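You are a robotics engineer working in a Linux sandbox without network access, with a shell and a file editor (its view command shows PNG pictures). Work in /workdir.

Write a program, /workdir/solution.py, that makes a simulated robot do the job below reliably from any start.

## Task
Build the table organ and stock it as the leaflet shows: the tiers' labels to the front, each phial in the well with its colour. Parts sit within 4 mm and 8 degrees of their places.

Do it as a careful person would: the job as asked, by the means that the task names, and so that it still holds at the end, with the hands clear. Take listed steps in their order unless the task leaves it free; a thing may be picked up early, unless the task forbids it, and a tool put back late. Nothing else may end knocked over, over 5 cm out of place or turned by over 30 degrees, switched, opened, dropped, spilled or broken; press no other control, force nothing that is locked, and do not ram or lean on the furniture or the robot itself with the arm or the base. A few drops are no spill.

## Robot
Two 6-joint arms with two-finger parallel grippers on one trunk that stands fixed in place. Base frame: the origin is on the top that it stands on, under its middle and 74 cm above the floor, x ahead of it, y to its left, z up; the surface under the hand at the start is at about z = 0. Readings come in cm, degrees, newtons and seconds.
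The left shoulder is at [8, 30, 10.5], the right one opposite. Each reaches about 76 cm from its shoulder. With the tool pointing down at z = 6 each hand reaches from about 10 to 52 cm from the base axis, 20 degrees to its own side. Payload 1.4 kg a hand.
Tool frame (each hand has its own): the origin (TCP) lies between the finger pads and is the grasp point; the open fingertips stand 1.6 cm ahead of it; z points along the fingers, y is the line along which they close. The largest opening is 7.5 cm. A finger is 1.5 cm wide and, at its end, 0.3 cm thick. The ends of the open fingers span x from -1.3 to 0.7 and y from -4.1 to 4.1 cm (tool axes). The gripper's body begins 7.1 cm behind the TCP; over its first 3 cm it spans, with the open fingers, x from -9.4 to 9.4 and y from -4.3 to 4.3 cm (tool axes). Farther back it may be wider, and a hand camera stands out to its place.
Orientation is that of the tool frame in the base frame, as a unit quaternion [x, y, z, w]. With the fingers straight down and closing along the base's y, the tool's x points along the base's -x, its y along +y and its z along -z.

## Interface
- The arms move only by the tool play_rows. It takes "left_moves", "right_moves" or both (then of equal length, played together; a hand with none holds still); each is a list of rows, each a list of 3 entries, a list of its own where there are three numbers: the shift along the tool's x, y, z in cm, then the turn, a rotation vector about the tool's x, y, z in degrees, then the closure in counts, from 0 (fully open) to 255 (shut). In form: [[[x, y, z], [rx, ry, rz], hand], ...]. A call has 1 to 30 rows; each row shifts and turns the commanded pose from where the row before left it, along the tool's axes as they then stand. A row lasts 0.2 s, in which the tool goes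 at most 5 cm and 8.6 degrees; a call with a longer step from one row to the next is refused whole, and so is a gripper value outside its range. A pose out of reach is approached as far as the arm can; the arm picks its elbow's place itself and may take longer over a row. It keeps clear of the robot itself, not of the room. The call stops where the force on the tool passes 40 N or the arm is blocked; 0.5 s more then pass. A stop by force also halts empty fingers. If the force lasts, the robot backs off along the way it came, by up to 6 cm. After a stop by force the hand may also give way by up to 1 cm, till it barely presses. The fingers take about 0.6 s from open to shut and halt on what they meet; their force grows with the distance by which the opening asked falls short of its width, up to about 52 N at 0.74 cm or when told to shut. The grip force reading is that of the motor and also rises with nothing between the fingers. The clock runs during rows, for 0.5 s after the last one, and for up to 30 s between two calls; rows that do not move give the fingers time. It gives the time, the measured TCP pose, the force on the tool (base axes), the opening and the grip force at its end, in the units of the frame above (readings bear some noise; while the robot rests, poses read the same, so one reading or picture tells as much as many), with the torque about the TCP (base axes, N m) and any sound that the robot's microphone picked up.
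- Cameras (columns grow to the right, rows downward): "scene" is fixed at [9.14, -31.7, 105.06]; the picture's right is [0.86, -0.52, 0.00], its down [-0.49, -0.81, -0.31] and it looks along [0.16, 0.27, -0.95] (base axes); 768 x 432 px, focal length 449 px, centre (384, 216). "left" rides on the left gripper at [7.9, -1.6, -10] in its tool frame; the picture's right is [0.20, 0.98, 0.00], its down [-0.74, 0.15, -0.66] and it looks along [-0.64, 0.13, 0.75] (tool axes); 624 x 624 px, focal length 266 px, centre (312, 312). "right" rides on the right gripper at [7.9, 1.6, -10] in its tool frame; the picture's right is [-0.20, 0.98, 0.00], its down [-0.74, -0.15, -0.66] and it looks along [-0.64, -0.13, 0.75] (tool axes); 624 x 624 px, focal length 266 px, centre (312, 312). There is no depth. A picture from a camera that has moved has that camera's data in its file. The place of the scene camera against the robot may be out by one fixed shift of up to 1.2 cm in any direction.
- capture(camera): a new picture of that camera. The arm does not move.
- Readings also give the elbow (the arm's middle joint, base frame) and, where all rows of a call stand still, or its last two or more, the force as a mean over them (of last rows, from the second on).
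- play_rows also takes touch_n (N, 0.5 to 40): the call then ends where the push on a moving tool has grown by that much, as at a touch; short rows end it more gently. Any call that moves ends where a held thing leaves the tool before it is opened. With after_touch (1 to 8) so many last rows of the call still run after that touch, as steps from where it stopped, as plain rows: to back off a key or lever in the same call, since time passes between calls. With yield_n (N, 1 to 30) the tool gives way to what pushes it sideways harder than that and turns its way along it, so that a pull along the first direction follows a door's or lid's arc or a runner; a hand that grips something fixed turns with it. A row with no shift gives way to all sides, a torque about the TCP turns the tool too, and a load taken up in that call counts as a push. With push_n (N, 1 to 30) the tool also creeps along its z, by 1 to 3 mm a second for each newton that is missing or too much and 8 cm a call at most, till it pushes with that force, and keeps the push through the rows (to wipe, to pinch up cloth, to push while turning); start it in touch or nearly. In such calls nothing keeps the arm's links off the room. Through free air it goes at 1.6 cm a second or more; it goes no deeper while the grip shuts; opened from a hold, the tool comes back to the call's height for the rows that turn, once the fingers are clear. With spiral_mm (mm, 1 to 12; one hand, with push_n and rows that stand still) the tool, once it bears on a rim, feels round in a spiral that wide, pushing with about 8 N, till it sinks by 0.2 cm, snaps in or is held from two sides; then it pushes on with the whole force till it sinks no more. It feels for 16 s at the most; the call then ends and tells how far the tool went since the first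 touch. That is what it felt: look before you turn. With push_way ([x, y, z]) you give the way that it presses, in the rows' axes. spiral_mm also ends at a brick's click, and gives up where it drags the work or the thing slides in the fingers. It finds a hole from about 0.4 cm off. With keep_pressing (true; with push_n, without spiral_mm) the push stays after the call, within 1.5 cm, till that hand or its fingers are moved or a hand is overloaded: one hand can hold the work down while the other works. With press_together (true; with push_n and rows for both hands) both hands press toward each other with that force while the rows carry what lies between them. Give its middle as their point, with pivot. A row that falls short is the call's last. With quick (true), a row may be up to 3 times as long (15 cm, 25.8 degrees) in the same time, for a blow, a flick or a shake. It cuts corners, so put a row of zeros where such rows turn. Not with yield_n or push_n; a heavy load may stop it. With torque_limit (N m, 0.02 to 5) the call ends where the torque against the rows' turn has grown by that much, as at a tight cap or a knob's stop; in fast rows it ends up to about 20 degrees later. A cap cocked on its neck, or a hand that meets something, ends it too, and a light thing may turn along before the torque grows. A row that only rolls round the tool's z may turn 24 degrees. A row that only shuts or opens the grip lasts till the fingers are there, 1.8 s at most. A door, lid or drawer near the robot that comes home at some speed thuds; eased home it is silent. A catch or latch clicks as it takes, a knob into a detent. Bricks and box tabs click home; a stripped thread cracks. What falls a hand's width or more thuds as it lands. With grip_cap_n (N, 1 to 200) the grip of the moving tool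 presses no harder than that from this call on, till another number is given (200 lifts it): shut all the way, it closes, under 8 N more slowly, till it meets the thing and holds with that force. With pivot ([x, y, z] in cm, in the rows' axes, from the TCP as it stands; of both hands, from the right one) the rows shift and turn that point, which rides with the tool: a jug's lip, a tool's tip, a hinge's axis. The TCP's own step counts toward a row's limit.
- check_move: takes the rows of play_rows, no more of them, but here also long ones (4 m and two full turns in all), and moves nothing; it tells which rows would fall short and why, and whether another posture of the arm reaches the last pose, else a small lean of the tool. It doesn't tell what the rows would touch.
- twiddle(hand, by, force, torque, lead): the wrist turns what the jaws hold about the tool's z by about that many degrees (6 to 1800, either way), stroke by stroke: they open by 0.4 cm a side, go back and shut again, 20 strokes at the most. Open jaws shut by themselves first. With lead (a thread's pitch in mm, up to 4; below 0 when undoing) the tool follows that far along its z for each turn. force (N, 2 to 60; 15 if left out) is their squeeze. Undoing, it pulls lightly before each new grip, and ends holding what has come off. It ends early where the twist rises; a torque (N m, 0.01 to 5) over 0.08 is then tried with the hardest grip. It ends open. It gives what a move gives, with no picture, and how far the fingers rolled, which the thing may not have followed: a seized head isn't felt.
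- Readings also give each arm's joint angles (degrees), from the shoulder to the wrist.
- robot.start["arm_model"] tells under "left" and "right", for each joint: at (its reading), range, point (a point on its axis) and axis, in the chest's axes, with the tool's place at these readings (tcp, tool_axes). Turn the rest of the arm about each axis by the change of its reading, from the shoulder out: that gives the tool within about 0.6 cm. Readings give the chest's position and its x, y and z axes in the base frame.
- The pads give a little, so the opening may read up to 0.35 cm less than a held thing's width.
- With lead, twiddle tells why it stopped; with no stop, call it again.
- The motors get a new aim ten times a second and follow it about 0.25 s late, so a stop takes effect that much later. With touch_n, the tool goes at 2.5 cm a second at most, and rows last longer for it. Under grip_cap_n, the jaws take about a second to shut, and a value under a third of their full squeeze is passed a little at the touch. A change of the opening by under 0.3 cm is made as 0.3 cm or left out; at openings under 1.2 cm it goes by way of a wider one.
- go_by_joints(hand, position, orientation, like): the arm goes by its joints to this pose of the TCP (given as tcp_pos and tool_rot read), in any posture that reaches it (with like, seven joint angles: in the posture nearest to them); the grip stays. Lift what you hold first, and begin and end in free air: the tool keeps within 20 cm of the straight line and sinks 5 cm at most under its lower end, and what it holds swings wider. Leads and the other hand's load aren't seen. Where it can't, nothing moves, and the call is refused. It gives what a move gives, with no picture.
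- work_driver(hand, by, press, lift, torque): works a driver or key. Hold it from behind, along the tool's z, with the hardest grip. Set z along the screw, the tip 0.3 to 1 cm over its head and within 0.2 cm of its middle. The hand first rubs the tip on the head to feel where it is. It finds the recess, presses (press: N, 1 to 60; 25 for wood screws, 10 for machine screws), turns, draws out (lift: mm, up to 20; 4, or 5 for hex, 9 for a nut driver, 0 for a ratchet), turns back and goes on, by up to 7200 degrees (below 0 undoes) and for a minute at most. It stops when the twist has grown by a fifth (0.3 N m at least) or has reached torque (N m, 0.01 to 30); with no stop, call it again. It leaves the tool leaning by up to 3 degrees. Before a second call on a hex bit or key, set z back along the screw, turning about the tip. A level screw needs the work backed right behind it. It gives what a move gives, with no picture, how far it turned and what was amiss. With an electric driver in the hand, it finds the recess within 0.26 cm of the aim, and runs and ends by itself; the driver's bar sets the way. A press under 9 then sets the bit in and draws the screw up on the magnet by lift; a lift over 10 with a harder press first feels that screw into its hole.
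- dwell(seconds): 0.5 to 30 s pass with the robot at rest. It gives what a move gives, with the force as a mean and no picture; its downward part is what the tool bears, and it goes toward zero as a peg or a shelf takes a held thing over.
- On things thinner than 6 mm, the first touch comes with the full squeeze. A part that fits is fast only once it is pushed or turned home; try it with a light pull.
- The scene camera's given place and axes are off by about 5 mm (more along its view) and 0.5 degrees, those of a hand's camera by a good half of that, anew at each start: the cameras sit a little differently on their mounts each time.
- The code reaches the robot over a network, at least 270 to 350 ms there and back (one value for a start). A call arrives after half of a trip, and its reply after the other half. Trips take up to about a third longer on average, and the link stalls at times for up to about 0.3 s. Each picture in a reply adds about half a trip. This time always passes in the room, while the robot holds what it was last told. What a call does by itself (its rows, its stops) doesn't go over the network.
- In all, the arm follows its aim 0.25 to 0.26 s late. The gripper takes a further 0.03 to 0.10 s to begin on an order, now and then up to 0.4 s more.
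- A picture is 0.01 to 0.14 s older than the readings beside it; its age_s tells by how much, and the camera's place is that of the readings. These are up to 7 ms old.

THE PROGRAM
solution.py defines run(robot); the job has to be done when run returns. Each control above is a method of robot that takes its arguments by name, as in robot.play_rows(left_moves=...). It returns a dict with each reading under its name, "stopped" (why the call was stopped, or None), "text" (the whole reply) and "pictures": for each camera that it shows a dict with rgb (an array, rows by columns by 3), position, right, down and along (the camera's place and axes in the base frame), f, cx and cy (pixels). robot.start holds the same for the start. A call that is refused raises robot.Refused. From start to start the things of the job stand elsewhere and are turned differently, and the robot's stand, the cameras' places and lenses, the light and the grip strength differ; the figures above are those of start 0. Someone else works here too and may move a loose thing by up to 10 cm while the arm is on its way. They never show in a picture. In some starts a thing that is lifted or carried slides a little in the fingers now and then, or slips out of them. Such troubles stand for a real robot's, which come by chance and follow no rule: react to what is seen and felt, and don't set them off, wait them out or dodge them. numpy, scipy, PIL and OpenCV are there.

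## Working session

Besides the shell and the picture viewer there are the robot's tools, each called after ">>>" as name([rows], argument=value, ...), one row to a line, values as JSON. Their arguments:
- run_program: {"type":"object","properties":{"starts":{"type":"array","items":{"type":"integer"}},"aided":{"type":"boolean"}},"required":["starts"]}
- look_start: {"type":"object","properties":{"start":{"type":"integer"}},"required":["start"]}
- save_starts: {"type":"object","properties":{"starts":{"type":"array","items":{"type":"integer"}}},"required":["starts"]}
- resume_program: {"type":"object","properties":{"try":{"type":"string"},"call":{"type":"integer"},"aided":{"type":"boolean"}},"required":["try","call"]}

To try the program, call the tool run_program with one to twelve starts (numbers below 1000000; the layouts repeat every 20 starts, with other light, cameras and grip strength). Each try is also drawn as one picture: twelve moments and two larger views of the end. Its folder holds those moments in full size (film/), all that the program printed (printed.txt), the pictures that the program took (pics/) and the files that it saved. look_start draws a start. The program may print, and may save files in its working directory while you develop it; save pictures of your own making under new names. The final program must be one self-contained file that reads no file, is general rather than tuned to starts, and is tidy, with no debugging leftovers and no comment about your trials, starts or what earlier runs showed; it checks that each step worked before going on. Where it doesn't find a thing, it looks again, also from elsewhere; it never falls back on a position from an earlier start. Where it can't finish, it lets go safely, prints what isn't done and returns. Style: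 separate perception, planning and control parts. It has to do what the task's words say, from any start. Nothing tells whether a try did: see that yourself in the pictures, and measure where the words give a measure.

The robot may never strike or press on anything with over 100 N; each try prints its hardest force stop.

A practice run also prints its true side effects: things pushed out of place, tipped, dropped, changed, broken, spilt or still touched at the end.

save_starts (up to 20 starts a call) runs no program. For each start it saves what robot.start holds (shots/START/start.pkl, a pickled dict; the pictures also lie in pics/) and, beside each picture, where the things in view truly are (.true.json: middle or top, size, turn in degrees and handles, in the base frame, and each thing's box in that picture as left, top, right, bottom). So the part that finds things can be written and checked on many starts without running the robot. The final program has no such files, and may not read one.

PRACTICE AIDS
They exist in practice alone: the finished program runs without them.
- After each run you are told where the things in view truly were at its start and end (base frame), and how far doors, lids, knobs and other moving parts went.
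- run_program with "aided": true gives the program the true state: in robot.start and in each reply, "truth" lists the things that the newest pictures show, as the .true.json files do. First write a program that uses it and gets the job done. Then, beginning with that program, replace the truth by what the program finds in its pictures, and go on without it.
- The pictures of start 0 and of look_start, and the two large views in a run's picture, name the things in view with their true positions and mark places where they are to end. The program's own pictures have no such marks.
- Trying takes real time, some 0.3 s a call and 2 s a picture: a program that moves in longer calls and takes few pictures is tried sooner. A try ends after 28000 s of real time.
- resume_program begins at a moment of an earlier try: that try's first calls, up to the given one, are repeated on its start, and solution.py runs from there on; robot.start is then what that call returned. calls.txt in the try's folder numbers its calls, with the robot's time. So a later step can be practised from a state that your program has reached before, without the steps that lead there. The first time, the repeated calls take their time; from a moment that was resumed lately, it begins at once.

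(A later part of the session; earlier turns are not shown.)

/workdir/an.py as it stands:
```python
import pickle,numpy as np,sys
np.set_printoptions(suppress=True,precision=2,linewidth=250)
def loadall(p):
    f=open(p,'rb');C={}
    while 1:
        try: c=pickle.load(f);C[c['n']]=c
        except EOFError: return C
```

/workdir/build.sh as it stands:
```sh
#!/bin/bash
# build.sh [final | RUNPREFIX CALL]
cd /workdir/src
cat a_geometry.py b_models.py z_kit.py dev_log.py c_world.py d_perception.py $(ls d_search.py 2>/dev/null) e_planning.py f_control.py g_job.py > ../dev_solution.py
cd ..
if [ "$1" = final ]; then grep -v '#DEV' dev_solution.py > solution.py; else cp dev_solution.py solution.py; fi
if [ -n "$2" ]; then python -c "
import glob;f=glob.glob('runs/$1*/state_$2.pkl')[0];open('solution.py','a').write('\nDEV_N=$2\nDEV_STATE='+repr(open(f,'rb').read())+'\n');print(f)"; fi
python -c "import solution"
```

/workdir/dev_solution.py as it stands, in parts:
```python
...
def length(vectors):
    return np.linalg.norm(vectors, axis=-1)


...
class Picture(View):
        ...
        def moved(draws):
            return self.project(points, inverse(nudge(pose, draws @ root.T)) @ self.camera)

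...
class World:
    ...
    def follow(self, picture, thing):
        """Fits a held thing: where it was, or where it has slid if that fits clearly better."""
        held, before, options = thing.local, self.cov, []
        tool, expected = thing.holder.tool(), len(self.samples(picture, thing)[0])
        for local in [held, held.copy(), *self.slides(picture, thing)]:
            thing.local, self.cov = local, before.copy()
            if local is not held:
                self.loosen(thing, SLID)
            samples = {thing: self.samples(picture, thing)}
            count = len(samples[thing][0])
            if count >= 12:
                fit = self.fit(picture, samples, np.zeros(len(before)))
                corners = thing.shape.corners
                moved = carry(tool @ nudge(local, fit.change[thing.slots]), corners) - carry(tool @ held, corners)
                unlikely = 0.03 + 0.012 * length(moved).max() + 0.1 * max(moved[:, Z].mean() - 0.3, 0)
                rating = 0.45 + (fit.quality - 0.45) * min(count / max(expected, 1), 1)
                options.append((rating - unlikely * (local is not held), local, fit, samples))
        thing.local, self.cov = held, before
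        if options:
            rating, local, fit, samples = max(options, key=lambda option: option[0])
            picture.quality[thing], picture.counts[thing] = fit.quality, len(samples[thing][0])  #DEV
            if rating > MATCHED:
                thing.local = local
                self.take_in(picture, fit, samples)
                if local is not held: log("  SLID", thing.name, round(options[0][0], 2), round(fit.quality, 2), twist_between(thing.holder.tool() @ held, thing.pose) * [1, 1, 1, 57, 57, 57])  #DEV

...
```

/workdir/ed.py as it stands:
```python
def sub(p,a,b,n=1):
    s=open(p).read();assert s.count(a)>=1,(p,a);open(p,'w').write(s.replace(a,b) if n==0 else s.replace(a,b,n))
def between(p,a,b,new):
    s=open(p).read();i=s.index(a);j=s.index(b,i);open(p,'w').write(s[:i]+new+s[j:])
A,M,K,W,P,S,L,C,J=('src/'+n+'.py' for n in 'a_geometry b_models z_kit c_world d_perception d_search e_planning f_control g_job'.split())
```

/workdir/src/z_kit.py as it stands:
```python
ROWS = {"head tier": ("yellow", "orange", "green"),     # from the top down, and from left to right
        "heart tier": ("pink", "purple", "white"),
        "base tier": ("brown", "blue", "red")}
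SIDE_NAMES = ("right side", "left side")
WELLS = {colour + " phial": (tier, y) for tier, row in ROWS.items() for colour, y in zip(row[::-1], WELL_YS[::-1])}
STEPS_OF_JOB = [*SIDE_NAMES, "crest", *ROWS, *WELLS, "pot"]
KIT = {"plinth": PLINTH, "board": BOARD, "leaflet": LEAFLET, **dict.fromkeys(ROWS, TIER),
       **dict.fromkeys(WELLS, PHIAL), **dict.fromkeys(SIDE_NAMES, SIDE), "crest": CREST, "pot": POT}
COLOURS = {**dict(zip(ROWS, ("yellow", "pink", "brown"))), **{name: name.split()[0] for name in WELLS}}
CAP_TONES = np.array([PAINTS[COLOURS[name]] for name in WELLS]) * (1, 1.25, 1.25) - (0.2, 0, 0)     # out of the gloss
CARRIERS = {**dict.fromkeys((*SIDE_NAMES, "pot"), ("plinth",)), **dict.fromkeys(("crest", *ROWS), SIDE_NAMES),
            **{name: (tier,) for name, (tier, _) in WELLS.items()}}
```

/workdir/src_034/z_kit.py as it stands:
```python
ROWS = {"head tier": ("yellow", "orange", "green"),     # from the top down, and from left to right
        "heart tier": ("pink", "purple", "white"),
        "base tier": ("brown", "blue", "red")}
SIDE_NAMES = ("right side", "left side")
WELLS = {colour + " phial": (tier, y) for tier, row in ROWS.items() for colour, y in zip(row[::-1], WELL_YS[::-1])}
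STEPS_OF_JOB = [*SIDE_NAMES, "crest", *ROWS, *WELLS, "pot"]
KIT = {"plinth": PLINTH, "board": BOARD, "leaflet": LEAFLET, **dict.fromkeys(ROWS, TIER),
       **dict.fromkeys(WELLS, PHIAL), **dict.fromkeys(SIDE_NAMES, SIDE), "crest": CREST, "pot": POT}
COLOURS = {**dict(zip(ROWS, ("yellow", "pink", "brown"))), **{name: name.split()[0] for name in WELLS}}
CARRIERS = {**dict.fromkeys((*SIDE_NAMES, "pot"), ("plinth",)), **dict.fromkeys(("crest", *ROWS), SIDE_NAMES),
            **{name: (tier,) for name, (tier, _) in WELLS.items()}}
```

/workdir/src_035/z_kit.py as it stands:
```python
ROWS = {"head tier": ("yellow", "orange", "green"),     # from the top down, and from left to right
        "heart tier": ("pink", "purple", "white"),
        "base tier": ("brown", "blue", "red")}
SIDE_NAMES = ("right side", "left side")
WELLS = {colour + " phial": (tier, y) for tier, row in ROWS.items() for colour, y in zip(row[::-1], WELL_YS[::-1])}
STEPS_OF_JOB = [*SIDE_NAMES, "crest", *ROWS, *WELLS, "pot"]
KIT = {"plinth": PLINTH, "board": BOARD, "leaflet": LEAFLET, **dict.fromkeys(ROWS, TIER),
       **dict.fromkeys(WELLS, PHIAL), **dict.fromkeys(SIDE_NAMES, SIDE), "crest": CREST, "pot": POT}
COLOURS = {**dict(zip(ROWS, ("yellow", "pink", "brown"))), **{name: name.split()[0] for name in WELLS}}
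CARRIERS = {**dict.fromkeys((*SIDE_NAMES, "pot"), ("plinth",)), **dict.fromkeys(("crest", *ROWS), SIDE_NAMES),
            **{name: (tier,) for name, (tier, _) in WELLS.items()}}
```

```bash
cd /workdir && awk '$1>=505 && $1<=612' runs/043_start1034/log.txt | cut -c1-170; echo; awk '$1>=295 && $1<=352' runs/043_start31/log.txt | cut -c1-170
```

```text
505   look r [-0.05  0.07 -0.04] [ 0.09 -0.01  0.11] 5 pot:55/38
507   look r [ 0.03 -0.05 -0.01] [-0.09  0.04 -0.04] 5 pot:55/39
511   look r [ 0.03 -0.    0.  ] [ 0.03 -0.03 -0.04] 5 pot:54/43
511   before grip [-0.01 -0.   -0.02]
512   width 2.61 2.65
515   look r [ 0.    0.   -0.01] [0.03 0.05 0.03] 4 red :70/72 pot:55/44
515   in hand [-0.02 -0.02 -0.02] [-0.12 -0.74  0.08] 2.61
517   look r [ 0.01  0.05 -0.  ] [ 0.09 -0.    0.17] 13 red :70/73
519   look r [ 0.   -0.03 -0.03] [-0.18 -0.02 -0.25] 14 red :71/73 pot:55/36
523   hover (0, 0, 0) [ 0.01 -0.04  1.48] [-0.1  -0.31  0.13] [ 0.5 -0.2  0.1]
524     push True [-0.09  0.02 -0.5 ] [-0.7  0.   2.9]
525     push True [-0.16 -0.03 -0.51] [-0.8 -1.   1.9]
526     push True [-0.2  -0.08 -0.5 ] [-1.1 -0.4  1.6]
526   entry [0.22 0.08 1.17] [ 0.04 -0.17 -0.05] [-1.1 -0.4  1.6]
527   look r [0.04 0.03 0.04] [ 0.11 -0.17 -0.01] 13 red :72/73
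527   entered [0.18 0.08 1.27] [-0.04  0.04 -0.07] [-1.1 -0.4  1.6]
529   look r [-0.03 -0.01 -0.  ] [-0.05  0.08  0.01] 13 red :72/72 pot:55/36
531   SLID red phial 0.42 0.58 [ 0.07  0.02 -0.14 -1.51  3.86 -0.01]
532   look l [0.03 0.07 0.12] [ 0.01 -0.36 -0.03] 12 red :58/24
532   SLID red phial 0.61 0.7 [-0.1  -0.03  0.18  1.73 -4.69  0.01]
533   look r [-0.    0.01 -0.  ] [0.05 0.01 0.06] 13 red :70/74
535   hover (0, 0, 0) [-0.01  0.02  1.53] [ 0.1  -0.18 -0.14] [-1.1  0.4 -1.4]
536     push True [-0.02  0.09 -0.62] [-1.6 -0.6  2.2]
537     push True [ 0.01  0.02 -0.64] [-1.6 -1.   1.5]
538     push True [-0.13  0.04 -0.66] [-1.9  0.   0.4]
538   entry [ 0.15 -0.04  1.33] [ 0.05 -0.24  0.1 ] [-1.9  0.   0.4]
538   SLID red phial 0.57 0.61 [ 0.19  0.07 -0.15 -1.33  3.19  0.  ]
539   look l [-0.03 -0.02  0.  ] [-0.03  0.07 -0.09] 12 red :61/24
540   look r [ 0.02  0.01 -0.  ] [ 0.01 -0.06  0.05] 13 red :69/70
540   entered [ 0.25 -0.01  1.23] [-0.61  0.82  0.14] [-1.9  0.   0.4]
541   SLID red phial 0.54 0.6 [ 0.18  0.07 -0.1   1.16 -2.91  0.02]
542   look l [-0.01 -0.01  0.  ] [-0.01  0.01 -0.04] 12 red :60/24
542   SLID red phial 0.67 0.71 [-0.31 -0.1   0.18 -0.72  2.25  0.  ]
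543   look r [ 0.02 -0.01 -0.01] [-0.07 -0.04 -0.13] 14 red :71/74
544   SLID red phial 0.44 0.58 [ 0.13  0.05 -0.23  0.22 -0.61 -0.01]
545   look l [-0.   -0.01  0.  ] [-0.01 -0.   -0.02] 12 red :58/21
546   look r [-0.03 -0.   -0.01] [0.02 0.09 0.16] 14 red :68/77
547   hover (0.13, 0, -0.05) [ 0.12 -0.03  1.46] [-0.04  0.36 -0.07] [0.6 1.  0.4]
548     push True [-0.   -0.13 -0.52] [-0.8 -1.  -0.3]
549     push True [-0.03 -0.03 -0.52] [0.3 0.  2.2]
550     push True [-0.03 -0.01 -0.52] [-0.2  0.2  0.2]
550   entry [0.19 0.02 1.14] [ 0.24 -0.57  0.01] [-0.2  0.2  0.2]
551   look l [-0.02  0.01 -0.02] [ 0.03  0.03 -0.02] 12 red :60/22
552   look r [0.02 0.01 0.02] [ 0.03 -0.06  0.03] 13 red :71/72
552   entered [0.2  0.03 1.21] [ 0.32 -0.53  0.08] [-0.2  0.2  0.2]
553   SLID red phial 0.52 0.56 [ 0.09  0.03 -0.04 -0.16  0.28 -0.01]
554   look l [-0.   -0.   -0.01] [ 0.01 -0.   -0.01] 12 red :56/22
555   look r [ 0.01 -0.01  0.01] [-0.04 -0.05 -0.15] 14 red :69/71
557   look l [-0. -0. -0.] [ 0.   -0.01 -0.01] 13 red :60/22
558   look r [-0.   -0.   -0.01] [-0.03  0.04 -0.04] 14 red :69/71
561   hover (-0.13, 0, 0.05) [-0.17 -0.02  1.58] [ 0.02  0.04 -0.01] [ 0.6  0.8 -0.2]
562   entry [-0.14  0.04  0.77] [-0.09  0.03 -0.04] [-0.4 -0.3 -0.1]
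563   look l [-0. -0. -0.] [ 0.   -0.   -0.01] 12 red :57/13
564   look r [0.01 0.   0.01] [ 0.03 -0.04  0.07] 13 red :70/53
564   entered [-0.11  0.04  0.81] [ 0.06 -0.43  0.02] [-0.4 -0.3 -0.1]
565     push False [ 0.04 -0.01 -0.09] [-1.4  0.   5. ]
567   look l [-0. -0. -0.] [-0.   -0.   -0.01] 11 
568   look r [0.   0.01 0.03] [ 0.1  -0.04  0.14] 12 red :66/47
568   down [-0.06  0.03  0.07] [ 0.3   0.08 -0.12] [-2.8 -1.3  8.3]
571   look l [-0. -0. -0.] [ 0. -0. -0.] 14 
572   look r [ 0.01 -0.01 -0.04] [-0.14  0.06 -0.19] 17 
572   placed [-0.06  0.09  0.04] [ 0.64  1.25 -0.08]
572 MOVE blue phial left 2.65 final tilt 30 t=931 rss=494
575   look l [ 0.04 -0.09 -0.03] [-0.23  0.02  0.22] 10 pot:50/44
577   look l [ 0.01  0.01 -0.01] [0.05 0.02 0.09] 7 
579   look l [0.02 0.02 0.  ] [ 0.03 -0.04  0.1 ] 7 pot:52/21
582   look l [0.01 0.02 0.01] [ 0.03  0.   -0.04] 6 
582   before grip [-0.03  0.04  0.06]
583   width 2.61 2.65
586   look l [-0.04 -0.02 -0.02] [-0.05  0.15 -0.14] 7 blue:67/72 pot:49/13
586   in hand [-0.01 -0.01 -0.14] [ 0.06 -0.5  -0.04] 2.61
588   look l [-0.   -0.   -0.06] [ 0.14 -0.11  0.02] 14 blue:68/71
590   look l [ 0.03 -0.01  0.01] [-0.03 -0.09  0.08] 13 blue:70/72
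593   hover (0, 0, 0) [0.04 0.03 1.52] [ 0.06 -0.16  0.21] [ 1.2 -1.9  0.5]
594     push True [-0.02  0.06 -0.53] [ 0.2 -1.   2. ]
595     push False [-0.11 -0.04 -0.39] [-1.5  0.8  4.1]
595   entry [0.12 0.03 1.06] [-0.11 -0.16 -0.09] [-1.5  0.8  4.1]
596   look l [-0.02 -0.04  0.1 ] [-0.21 -0.   -0.09] 13 blue:67/72
596   entered [-0.03 -0.1   1.17] [-0.28 -0.06 -0.18] [-1.5  0.8  4.1]
598   look l [ 0.01  0.01 -0.03] [ 0.06  0.   -0.02] 13 blue:70/72
600   look l [-0.01  0.02 -0.02] [ 0.07  0.04 -0.05] 13 blue:70/72
602   hover (0, 0, 0) [0.04 0.02 1.54] [ 0.11  0.2  -0.29] [-1.4  1.7 -0.9]
603     push True [-0.   -0.08 -0.57] [-0.7  1.2  0.5]
604   entry [-0.05 -0.05  0.73] [ 0.26  0.17 -0.01] [-1.4  1.4 -1.4]
605   look l [-0.03  0.    0.02] [-0.03  0.09 -0.03] 13 blue:69/53
605   entered [-0.12 -0.07  0.73] [ 0.19  0.   -0.04] [-1.4  1.4 -1.4]
606     push False [ 0.16 -0.01 -0.11] [-0.4 -2.4  5.3]
607     push True [ 0.16  0.   -0.13] [-0.9  0.8  0.1]
608     push False [ 0.15 -0.02 -0.11] [-0.2 -0.9  5.7]
609   look l [ 0.   -0.02  0.04] [-0.09 -0.04  0.  ] 12 blue:67/46
609   down [-0.09 -0.03  0.11] [-0.39 -0.48  0.06] [-0.2 -0.9  5.7]
612   look l [ 0.12  0.03 -0.09] [ 0.17 -0.08  0.2 ] 15 pot:33/15
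612   placed [-0.14 -0.03  0.11] [-0.12  1.24  0.04]
612 MOVE brown phial left 2.65 final tilt 30 t=996 rss=494

296   look l [0.02 0.03 0.01] [ 0.08 -0.01  0.  ] 14 
296   before grip [ 0.    0.04 -0.05]
297   width 2.59 2.65
300   look l [0.01 0.01 0.01] [ 0.04 -0.03 -0.  ] 15 gree:72/71
300   in hand [ 0.1   0.03 -0.04] [-0.01  0.3  -0.01] 2.59
302   look l [ 0.13  0.05 -0.11] [ 0.19 -0.02 -0.22] 8 gree:71/73
304   look l [-0.08 -0.04 -0.05] [ 0.02  0.14 -0.13] 8 gree:71/72
305   hover (0, 0, 0) [0.03 0.   1.57] [ 0.06 -0.19  0.01] [ 1.3 -1.5  0.7]
306     push False [-0.06  0.04 -0.33] [-1.5  2.2 -0.2]
307     push False [-0.06  0.11 -0.27] [-1.8  2.3  2.2]
308     push False [-0.14  0.05 -0.19] [-1.5 -0.1  6.1]
308   entry [ 0.17 -0.09  0.87] [-0.64 -0.41 -0.03] [-1.5 -0.1  6.1]
309   look l [-0.02  0.01  0.15] [-0.11 -0.11 -0.07] 8 gree:72/51
309   entered [ 0.17 -0.12  1.06] [-1.4  -1.76 -0.1 ] [-1.5 -0.1  6.1]
311   look l [ 0.01 -0.   -0.07] [0.07 0.06 0.03] 8 gree:71/70
313   SLID green phial 0.61 0.66 [-0.21  0.12 -0.08  1.56  2.69 -0.02]
314   look r [ 0.06  0.02 -0.01] [ 0.32 -0.28  0.18] 16 gree:66/31
315   look l [-0.05 -0.02 -0.  ] [-0.    0.05 -0.11] 8 gree:70/73
318   hover (0, 0, 0) [-0.05  0.03  1.52] [ 0.1   0.07 -0.02] [ 0.5 -1.6 -0.4]
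319     push False [-0.24  0.14 -0.44] [ 0.  -1.2  4. ]
320     push False [-0.11  0.12 -0.37] [ 0.1 -0.9  3.6]
320   entry [ 0.17 -0.17  1.05] [-0.69 -0.94 -0.08] [ 0.1 -0.9  3.6]
321   look r [-0.   -0.01 -0.01] [-0.01 -0.08 -0.01] 15 gree:63/25
322   look l [0.08 0.03 0.06] [ 0.02 -0.23  0.24] 7 gree:73/70
322   entered [ 0.54 -0.19  1.22] [-2.28 -3.87  0.11] [ 0.1 -0.9  3.6]
323   SLID green phial 0.59 0.65 [-0.17  0.1  -0.15  1.26  2.03  0.01]
324   look r [-0.01 -0.   -0.01] [ 0.01 -0.03 -0.01] 15 plin:54/370 gree:65/29
325   look l [-0.01  0.01 -0.07] [0.06 0.11 0.04] 8 gree:72/75
326   SLID green phial 0.61 0.64 [-0.04  0.03  0.02 -0.95 -1.82  0.01]
327   look r [-0.01 -0.   -0.01] [ 0.01 -0.01 -0.01] 15 plin:53/370 gree:64/29
328   look l [-0.07 -0.05  0.01] [-0.12  0.11 -0.19] 8 gree:71/74
329   hover (0.13, 0, -0.05) [ 0.12 -0.04  1.46] [-0.09 -0.26 -0.12] [-1.5  3.8 -2.1]
330   entry [0.   0.02 0.69] [ 0.13 -0.05 -0.16] [-0.8 -0.8  0.3]
330   SLID green phial 0.51 0.57 [ 0.06 -0.03  0.46 -0.86 -1.49  0.01]
331   look r [-0.01  0.   -0.01] [ 0.01 -0.01 -0.  ] 15 plin:54/370 cres:55/15 gree:57/20
331   SLID green phial 0.5 0.63 [ 0.22 -0.11 -0.14 -4.78 -9.53  0.48]
332   look l [-0.03  0.   -0.01] [ 0.03  0.08 -0.06] 8 gree:63/58
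332   entered [ 0.21 -0.15  0.98] [ -5.49 -11.05   0.29] [-0.8 -0.8  0.3]
333   SLID green phial 0.42 0.61 [-0.16  0.1  -0.28  4.66  7.85 -0.05]
334   look r [-0. -0. -0.] [ 0.01 -0.01 -0.  ] 15 plin:55/372 gree:61/29
335   look l [0.02 0.   0.01] [-0.   -0.05  0.04] 8 gree:71/74
336   look r [-0. -0. -0.] [ 0.01 -0.01 -0.  ] 15 plin:54/373 gree:59/26
337   look l [ 0.01 -0.    0.  ] [-0.   -0.02  0.02] 8 gree:71/71
339   look r [-0. -0. -0.] [ 0.   -0.01 -0.  ] 16 plin:54/373 gree:64/29
340   look l [-0.02 -0.01  0.02] [-0.02 -0.04 -0.07] 8 gree:71/71
342   hover (-0.13, 0, 0.05) [-0.15 -0.01  1.51] [ 0.14  0.1  -0.07] [ 1.  -1.5 -0.1]
343     push False [ 0.01 -0.06 -0.1 ] [ 0.4 -2.1  1.5]
344   entry [-0.12  0.08  0.72] [ 0.06 -0.04  0.01] [-0.6 -1.5  0.2]
344   SLID green phial 0.51 0.58 [-0.01  0.01  0.41  0.36  0.58 -0.02]
345   look r [-0.  0. -0.] [ 0.01 -0.01 -0.  ] 15 plin:54/373 gree:58/21
345   SLID green phial 0.49 0.72 [ 0.2  -0.09 -0.32 -2.49 -4.83  0.08]
346   look l [-0.02  0.   -0.04] [ 0.06  0.05 -0.02] 8 gree:72/60
346   entered [ 0.05 -0.02  0.75] [-2.03 -4.23  0.07] [-0.6 -1.5  0.2]
347     push False [-0.03  0.1  -0.19] [-3.6  3.1 -3.3]
348     push False [-0.07  0.12 -0.18] [-2.5  4.3 -1.2]
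349     push False [-0.08  0.18 -0.21] [ 0.4 -2.7  6.5]
350   look r [-0.  0. -0.] [ 0.   -0.01  0.  ] 13 gree:53/12
351   look l [0.   0.02 0.04] [ 0.   -0.06  0.01] 8 gree:72/51
351   down [ 0.05 -0.1   0.19] [-0.26  0.73 -0.13] [ 0.4 -2.7  6.5]
```

```bash
cd /workdir && awk '$1>=660' runs/043_start1034/log.txt | cut -c1-170; echo; awk '$1>=40 && $1<=95' runs/043_start1034/log.txt | cut -c1-170
```

```text
664   hover (0, 0, 0) [0.01 0.05 1.13] [-0.06 -0.08  0.11] [ 0.7 -2.2  0.5]
665     push False [ 0.06  0.04 -0.19] [0.6 0.3 0.9]
666   entry [0.06 0.07 0.15] [ 0.05 -0.09  0.15] [ 0.8 -2.1  0. ]
667   look l [-0.04 -0.01 -0.02] [-0.01  0.07 -0.11] 9 pot:56/30
667   entered [-0.09 -0.01  0.11] [-0.   -0.    0.04] [ 0.8 -2.1  0. ]
668     push False [ 0.04  0.03 -0.13] [ 0.8 -2.7  1.3]
669   SLID pot 0.56 0.63 [-0.56  0.05 -0.55  2.43 21.57  0.37]
670   look l [-0.03 -0.01  0.03] [-0.04  0.01 -0.03] 9 pot:63/56
670   down [-0.66  0.   -0.49] [ 2.43 21.99  0.28] [-0.2  2.4  1.1]
673   look l [ 0.06  0.01 -0.05] [ 0.09 -0.02  0.12] 14 
673   placed [-0.74  0.   -0.46] [ 2.22 21.44  0.3 ]
673 MOVE pot right 2.7 final tilt 45 t=1089 rss=494
676   look r [ 0.04  0.01 -0.  ] [-0.01  0.05  0.05] 18 
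678   look r [-0.01 -0.   -0.  ] [0.02 0.02 0.2 ] 13 pot:55/62
680   look r [ 0.01 -0.01  0.02] [-0. -0. -0.] 11 
684   look r [-0.01  0.01  0.  ] [ 0.03  0.03 -0.01] 9 
684   before grip [ 0.01 -0.06  0.02]
685   width 3.46 2.7
687 TROUBLE the fingers didn't get the pot right
687 MISSING ['pot']
689   look r [-0.01 -0.01 -0.  ] [-0.07 -0.01  0.02] 14 pot:54/59
689 MOVE pot right 2.7 final tilt 50 t=1117 rss=494
691   look r [0.01 0.02 0.01] [ 0.05 -0.   -0.2 ] 16 
693   look r [0.   0.   0.01] [ 0.02 -0.03  0.1 ] 14 
695   look r [-0.01 -0.01 -0.01] [-0.03 -0.    0.14] 11 
698   look r [-0.    0.01 -0.02] [ 0.03  0.03 -0.03] 9 
698   before grip [-0.04 -0.06  0.11]
699   width 2.67 2.7
701   SLID pot 0.54 0.64 [ 0.55  0.13  0.18  1.87 -1.88 -0.68]
702   look r [ 0.01  0.   -0.01] [-0.06 -0.   -0.1 ] 12 pot:64/60
702   in hand [-0.14  0.04 -0.05] [-1.02 -1.41  1.19] 2.67
704   look r [0.01 0.04 0.04] [ 0.19 -0.04  0.07] 13 pot:62/62
706   look r [ 0.02 -0.03 -0.02] [-0.1  -0.   -0.18] 13 pot:68/62
707   hover (0, 0, 0) [ 0.01 -0.04  1.23] [ 0.26 -0.13 -0.17] [ 0.6 -0.5  0.5]
708     push False [-0.08 -0.06 -0.11] [-0.1 -1.1  0.4]
709     push False [-0.1  -0.03 -0.1 ] [-0.4  0.9  0.1]
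710   entry [0.07 0.09 0.32] [-0.03 -0.22  0.21] [1.8 1.2 0.3]
711   look r [ 0.02  0.   -0.  ] [-0.01 -0.05 -0.06] 12 pot:61/44
711   entered [0.1  0.07 0.31] [ 0.46 -0.13  0.14] [1.8 1.2 0.3]
712     push False [-0.11 -0.1  -0.15] [0.5 0.5 0.7]
713     push False [-0.11 -0.1  -0.05] [-0.5 -1.9  1.7]
714     push False [-0.13 -0.06 -0.11] [ 1.7  1.8 -0.1]
715   look r [0.02 0.03 0.01] [ 0.07 -0.03  0.  ] 13 pot:63/40
715   down [0.16 0.13 0.07] [ 0.9  -0.41 -0.19] [ 1.7  1.8 -0.1]
718   look r [-0.03 -0.06 -0.01] [-0.14  0.05  0.02] 16 
718   placed [0.1  0.15 0.06] [ 0.41  0.67 -0.2 ]
721   look l [-0.03 -0.02  0.08] [-0.07 -0.2   0.14] 18 

 41   look l [-0.06  0.16 -0.15] [-0.03  0.17 -0.13] 7 righ:66/221
 42   look r [-0.05 -0.   -0.02] [ 0.01 -0.11 -0.  ] 8 righ:71/239
 44   look l [ 0.    0.01 -0.01] [-0.02 -0.02 -0.02] 5 hear:51/12 righ:54/209
 44   refit plinth 0.46 0.7 [-0.04  0.81  0.37  1.6   0.93  0.65]
 45   look r [-0.06 -0.05 -0.07] [-0.22  0.31  0.11] 3 righ:35/237 plin:46/304 head:33/242 hear:18/80 base:36/123 cres:39/182
 45   SLID right side 0.43 0.57 [ 0.77  0.16 -0.34  0.52 -5.26 -0.74]
 46   look l [-0.02  0.01  0.01] [0.02 0.01 0.03] 5 plin:54/862 hear:49/12 righ:57/199
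 47   look r [ 0.02  0.   -0.01] [-0.05 -0.01  0.01] 3 righ:30/250 head:31/245 hear:19/80 base:36/127 cres:42/181
 48     held off [0.24 0.91 0.14] [-0.9 -0.5 -1.9]
 49   SLID right side 0.53 0.59 [ 0.13  0.28 -0.1   0.9  -0.93 -1.73]
 50   look l [-0.01  0.    0.  ] [0.01 0.01 0.  ] 7 hear:53/16 righ:59/196
 50   refit plinth 0.46 0.65 [ 0.09 -0.59 -0.04 -1.54  1.13 -0.4 ]
 51   look r [ 0.   -0.    0.05] [ 0.12 -0.1  -0.41] 7 righ:43/248 plin:46/305
 53   look l [ 0.    0.01 -0.  ] [0.02 0.01 0.  ] 5 righ:61/207
 54   look r [ 0.02 -0.03 -0.01] [-0.1   0.02  0.44] 7 righ:42/251
 57   hover (0, 0, 0) [-0.31 -0.    2.46 -0.34  0.02  1.56] [0.08 3.04 0.06] [1.7 0.7 0.8]
 58     push True [-0.3  -0.06 -0.56] [0.5 1.4 1.5]
 59     push True [-0.23 -0.11 -0.54] [-0.4 -0.5 -1.2]
 60     push True [-0.29 -0.09 -0.54] [-1.1 -0.5 -1.6]
 60   entry [ 0.02  0.1   2.04 -0.01  0.14  1.24] [0.2  2.69 0.12] [-1.1 -0.5 -1.6]
 61   look l [-0.01 -0.   -0.  ] [-0.    0.01 -0.01] 6 hear:54/18 righ:59/204
 62   look r [-0.01  0.02 -0.  ] [ 0.02 -0.01 -0.21] 7 righ:43/249
 62   entered [ 0.05  0.25  1.91  0.04 -0.03  1.31] [-0.18  2.04 -0.94] [-1.1 -0.5 -1.6]
 64   look l [-0. -0.  0.] [-0.01 -0.   -0.02] 6 hear:51/14 righ:61/204
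 65   look r [-0.03 -0.01 -0.03] [-0.    0.06 -0.12] 7 righ:44/250
 67   look l [-0. -0. -0.] [ 0.  0. -0.] 5 righ:61/202
 68   look r [-0.    0.02  0.01] [ 0.05 -0.03  0.01] 7 righ:44/251
 71   hover (0.13, 0, -0.05) [-0.17 -0.    2.49 -0.21  0.03  1.54] [-0.17  3.22  0.1 ] [-1.5 -0.5 -1.7]
 72     push True [-0.1  -0.06 -0.55] [-1.8  0.3 -1.2]
 73     push True [-0.19 -0.01 -0.57] [-1.5 -0.1 -0.6]
 74     push True [-0.2  -0.18 -0.61] [-1.3 -0.4 -1. ]
 74   entry [ 0.01  0.17  2.12 -0.02  0.25  1.23] [0.26 3.   0.27] [-1.3 -0.4 -1. ]
 74   SLID right side 0.61 0.65 [ 0.07 -0.14  0.01 -1.81  0.24 -2.58]
 75   look l [-0.01 -0.    0.  ] [ 0.    0.   -0.01] 6 hear:52/17 righ:65/209
 76   look r [ 0.03 -0.02 -0.  ] [-0.06 -0.08 -0.15] 8 righ:64/183
 76   entered [ 0.08  0.62  2.2   0.02 -0.61  1.2 ] [-2.18  3.43 -4.07] [-1.3 -0.4 -1. ]
 78   look l [-0.   -0.01  0.  ] [-0.01 -0.   -0.01] 6 hear:53/14 righ:66/207
 79   look r [-0.01  0.01 -0.01] [0.04 0.04 0.04] 8 righ:65/247
 81   look l [-0. -0.  0.] [-0.01 -0.01  0.  ] 5 righ:66/222
 82   look r [ 0.  0. -0.] [-0.04 -0.03  0.12] 8 righ:68/246
 87   hover (-0.13, 0, 0.05) [-0.52  0.    2.43 -0.55 -0.02  1.54] [-0.19  3.   -0.07] [ 1.  -0.7  0.2]
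 88     push False [-0.02 -0.01 -0.09] [-0.4 -0.9 -0.1]
 91   entry [ 0.02 -0.03  0.7   0.02  0.01  0.63] [0.01 0.22 0.12] [0.8 0.3 0. ]
 92   look l [-0. -0.  0.] [-0.01  0.    0.  ] 7 hear:55/17 righ:66/165
 93   look r [-0.02 -0.   -0.  ] [ 0.05  0.04 -0.11] 8 righ:69/247
 93   entered [-0.02 -0.03  0.69 -0.01 -0.06  0.66] [-0.16  0.12 -0.09] [0.8 0.3 0. ]
 95   look l [-0. -0.  0.] [-0. -0.  0.] 6 hear:36/34 righ:65/156
```

```bash
cd /workdir && export OMP_NUM_THREADS=1 && awk '$1>=21 && $1<=45' runs/043_start1034/log.txt | cut -c1-170; python ov.py 043_start1034 1.1 3 42 45 47 670 673 684
```

```text
 21   search head tier FOUND 0 1.05  0.85 [ 34.5  -33.88   2.05] 90 1.0
 21   search green phial FOUND 0 0.96  0.83 [30.38 23.53  4.22] 122 1.0
 21   search orange phial FOUND 0 1.0  0.78 [30.52 17.58  4.22] -28 1.0
 21   search orange phial FOUND 0 0.92  0.77 [24.32 17.52  4.22] -161 1.0
 21   search yellow phial FOUND 0 0.95  0.79 [36.66 17.7   4.22] 121 1.0
 21   search purple phial FOUND 0 0.96  0.85 [23.88 21.63  4.22] 89 1.0
 21   search pink phial FOUND 0 0.98  0.79 [36.81 11.67  4.22] -81 1.0
 21   search blue phial FOUND 0 0.98  0.82 [36.53 23.69  4.22] -167 1.0
 21   search crest FOUND 0 0.91  0.71 [ 34.35 -27.83   3.44] 91 1.0
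 21   search pot FOUND 0 0.89  0.69 [46.32 18.62  4.25] 100 1.0
 21 MOVE right side right 0.94 final tilt 45 t=65 rss=423
 23   look r [-0.04 -0.04 -0.17] [-0.29 -0.18 -0.13] 11 
 25   look r [-0.16  0.03 -0.  ] [-0.    0.1   0.11] 10 
 27   look r [-0.01  0.02  0.01] [ 0.02 -0.04  0.06] 10 pot:52/21
 33   look r [ 0.1  -0.11  0.02] [-0.05  0.03 -0.13] 7 
 33   before grip [-0.07  0.16  0.05]
 34   width 0.92 0.94
 37   look r [-0.04  0.03 -0.02] [0.05 0.1  0.07] 7 righ:70/212 pot:55/26
 37   in hand [ 0.06  0.01 -0.11] [-0.63  0.08  0.22] 0.92
 38   SLID right side 0.37 0.66 [ 0.03  0.31 -3.72  0.33  1.3  -0.79]
 39   look r [0.1  0.15 0.13] [ 0.29 -0.13  0.25] 8 righ:66/221
 41   look l [-0.06  0.16 -0.15] [-0.03  0.17 -0.13] 7 righ:66/221
 42   look r [-0.05 -0.   -0.02] [ 0.01 -0.11 -0.  ] 8 righ:71/239
 44   look l [ 0.    0.01 -0.01] [-0.02 -0.02 -0.02] 5 hear:51/12 righ:54/209
 44   refit plinth 0.46 0.7 [-0.04  0.81  0.37  1.6   0.93  0.65]
 45   look r [-0.06 -0.05 -0.07] [-0.22  0.31  0.11] 3 righ:35/237 plin:46/304 head:33/242 hear:18/80 base:36/123 cres:39/182
 45   SLID right side 0.43 0.57 [ 0.77  0.16 -0.34  0.52 -5.26 -0.74]
```

View /workdir/v/a.png

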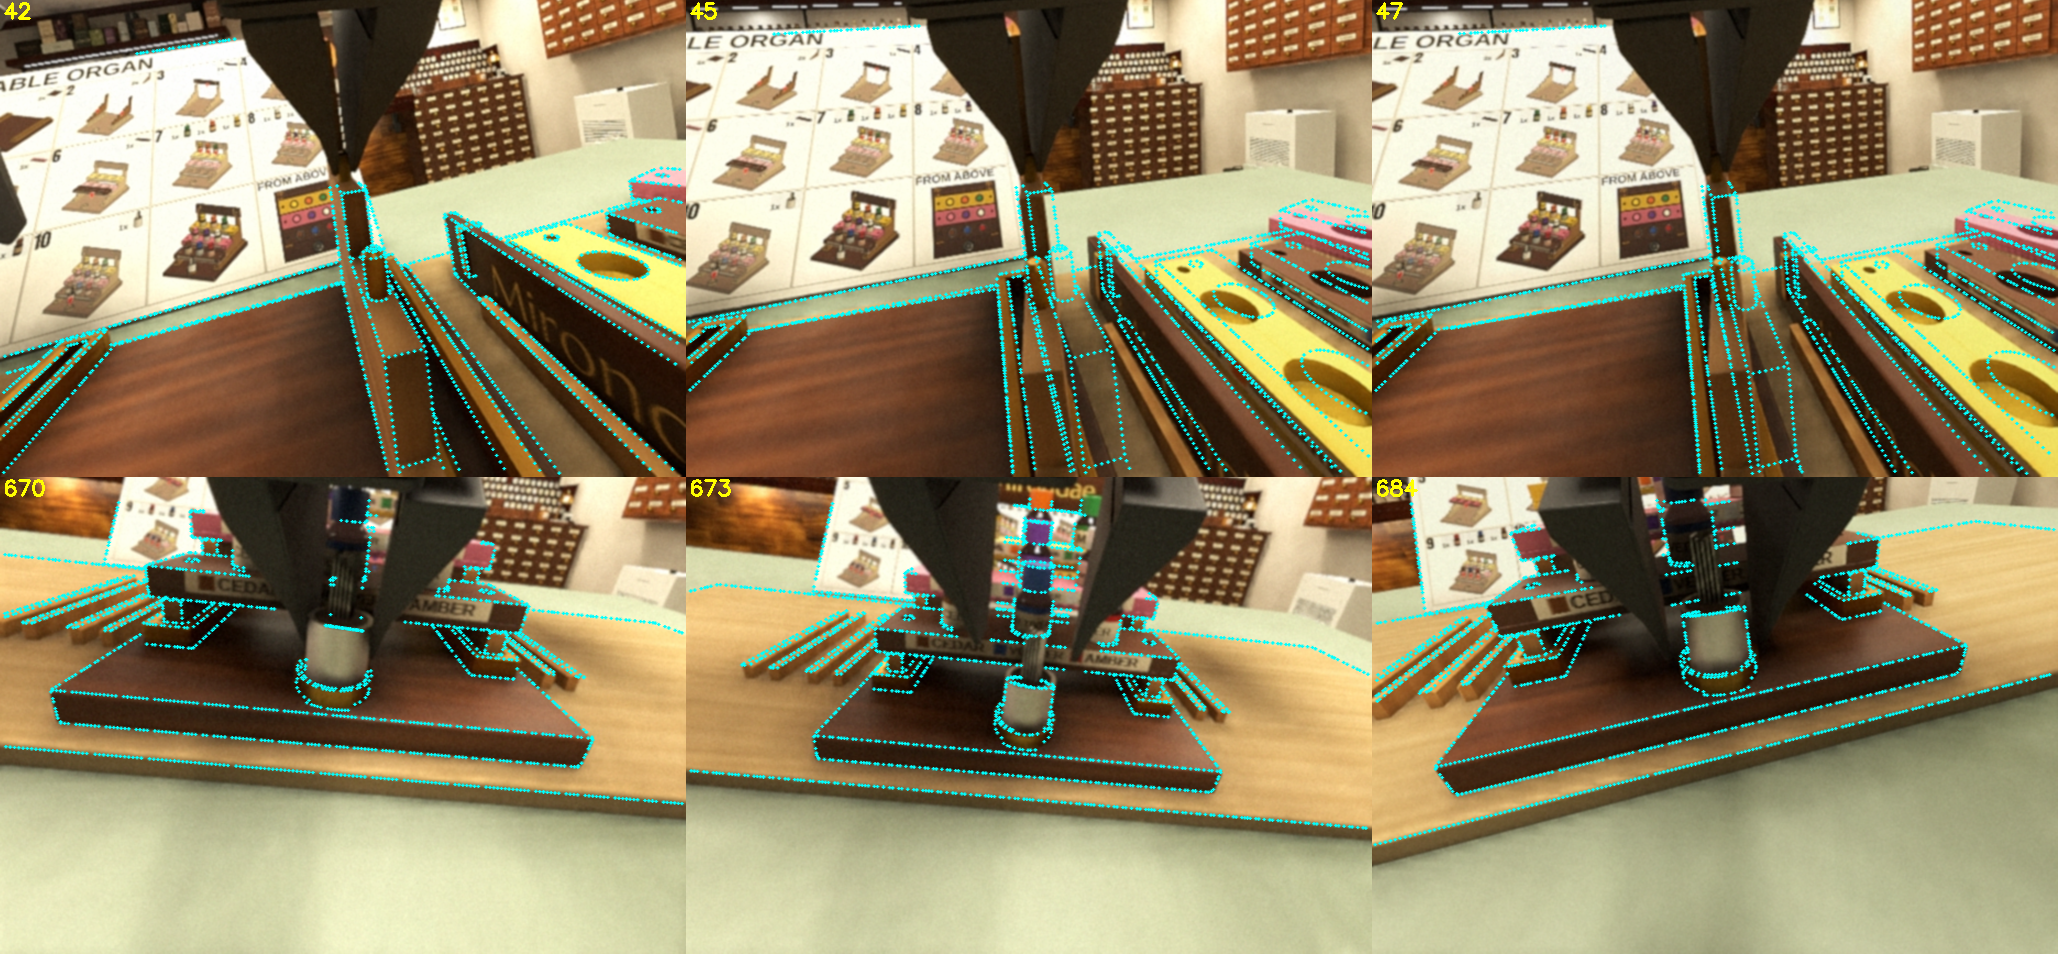

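```bash
cd /workdir && export OMP_NUM_THREADS=1 && python - <<'E'
from ed import *
sub(P,"""                unlikely = 0.03 + 0.012 * length(moved).max() + 0.1 * max(moved[:, Z].mean() - 0.3, 0)
""","""                unlikely = 0.01 + 0.35 / np.sqrt(count) + 0.012 * length(moved).max()
                unlikely += 0.1 * max(moved[:, Z].mean() - 0.3, 0)
""")
E
./build.sh; cp -r src src_043
```

```text
(no output)
```

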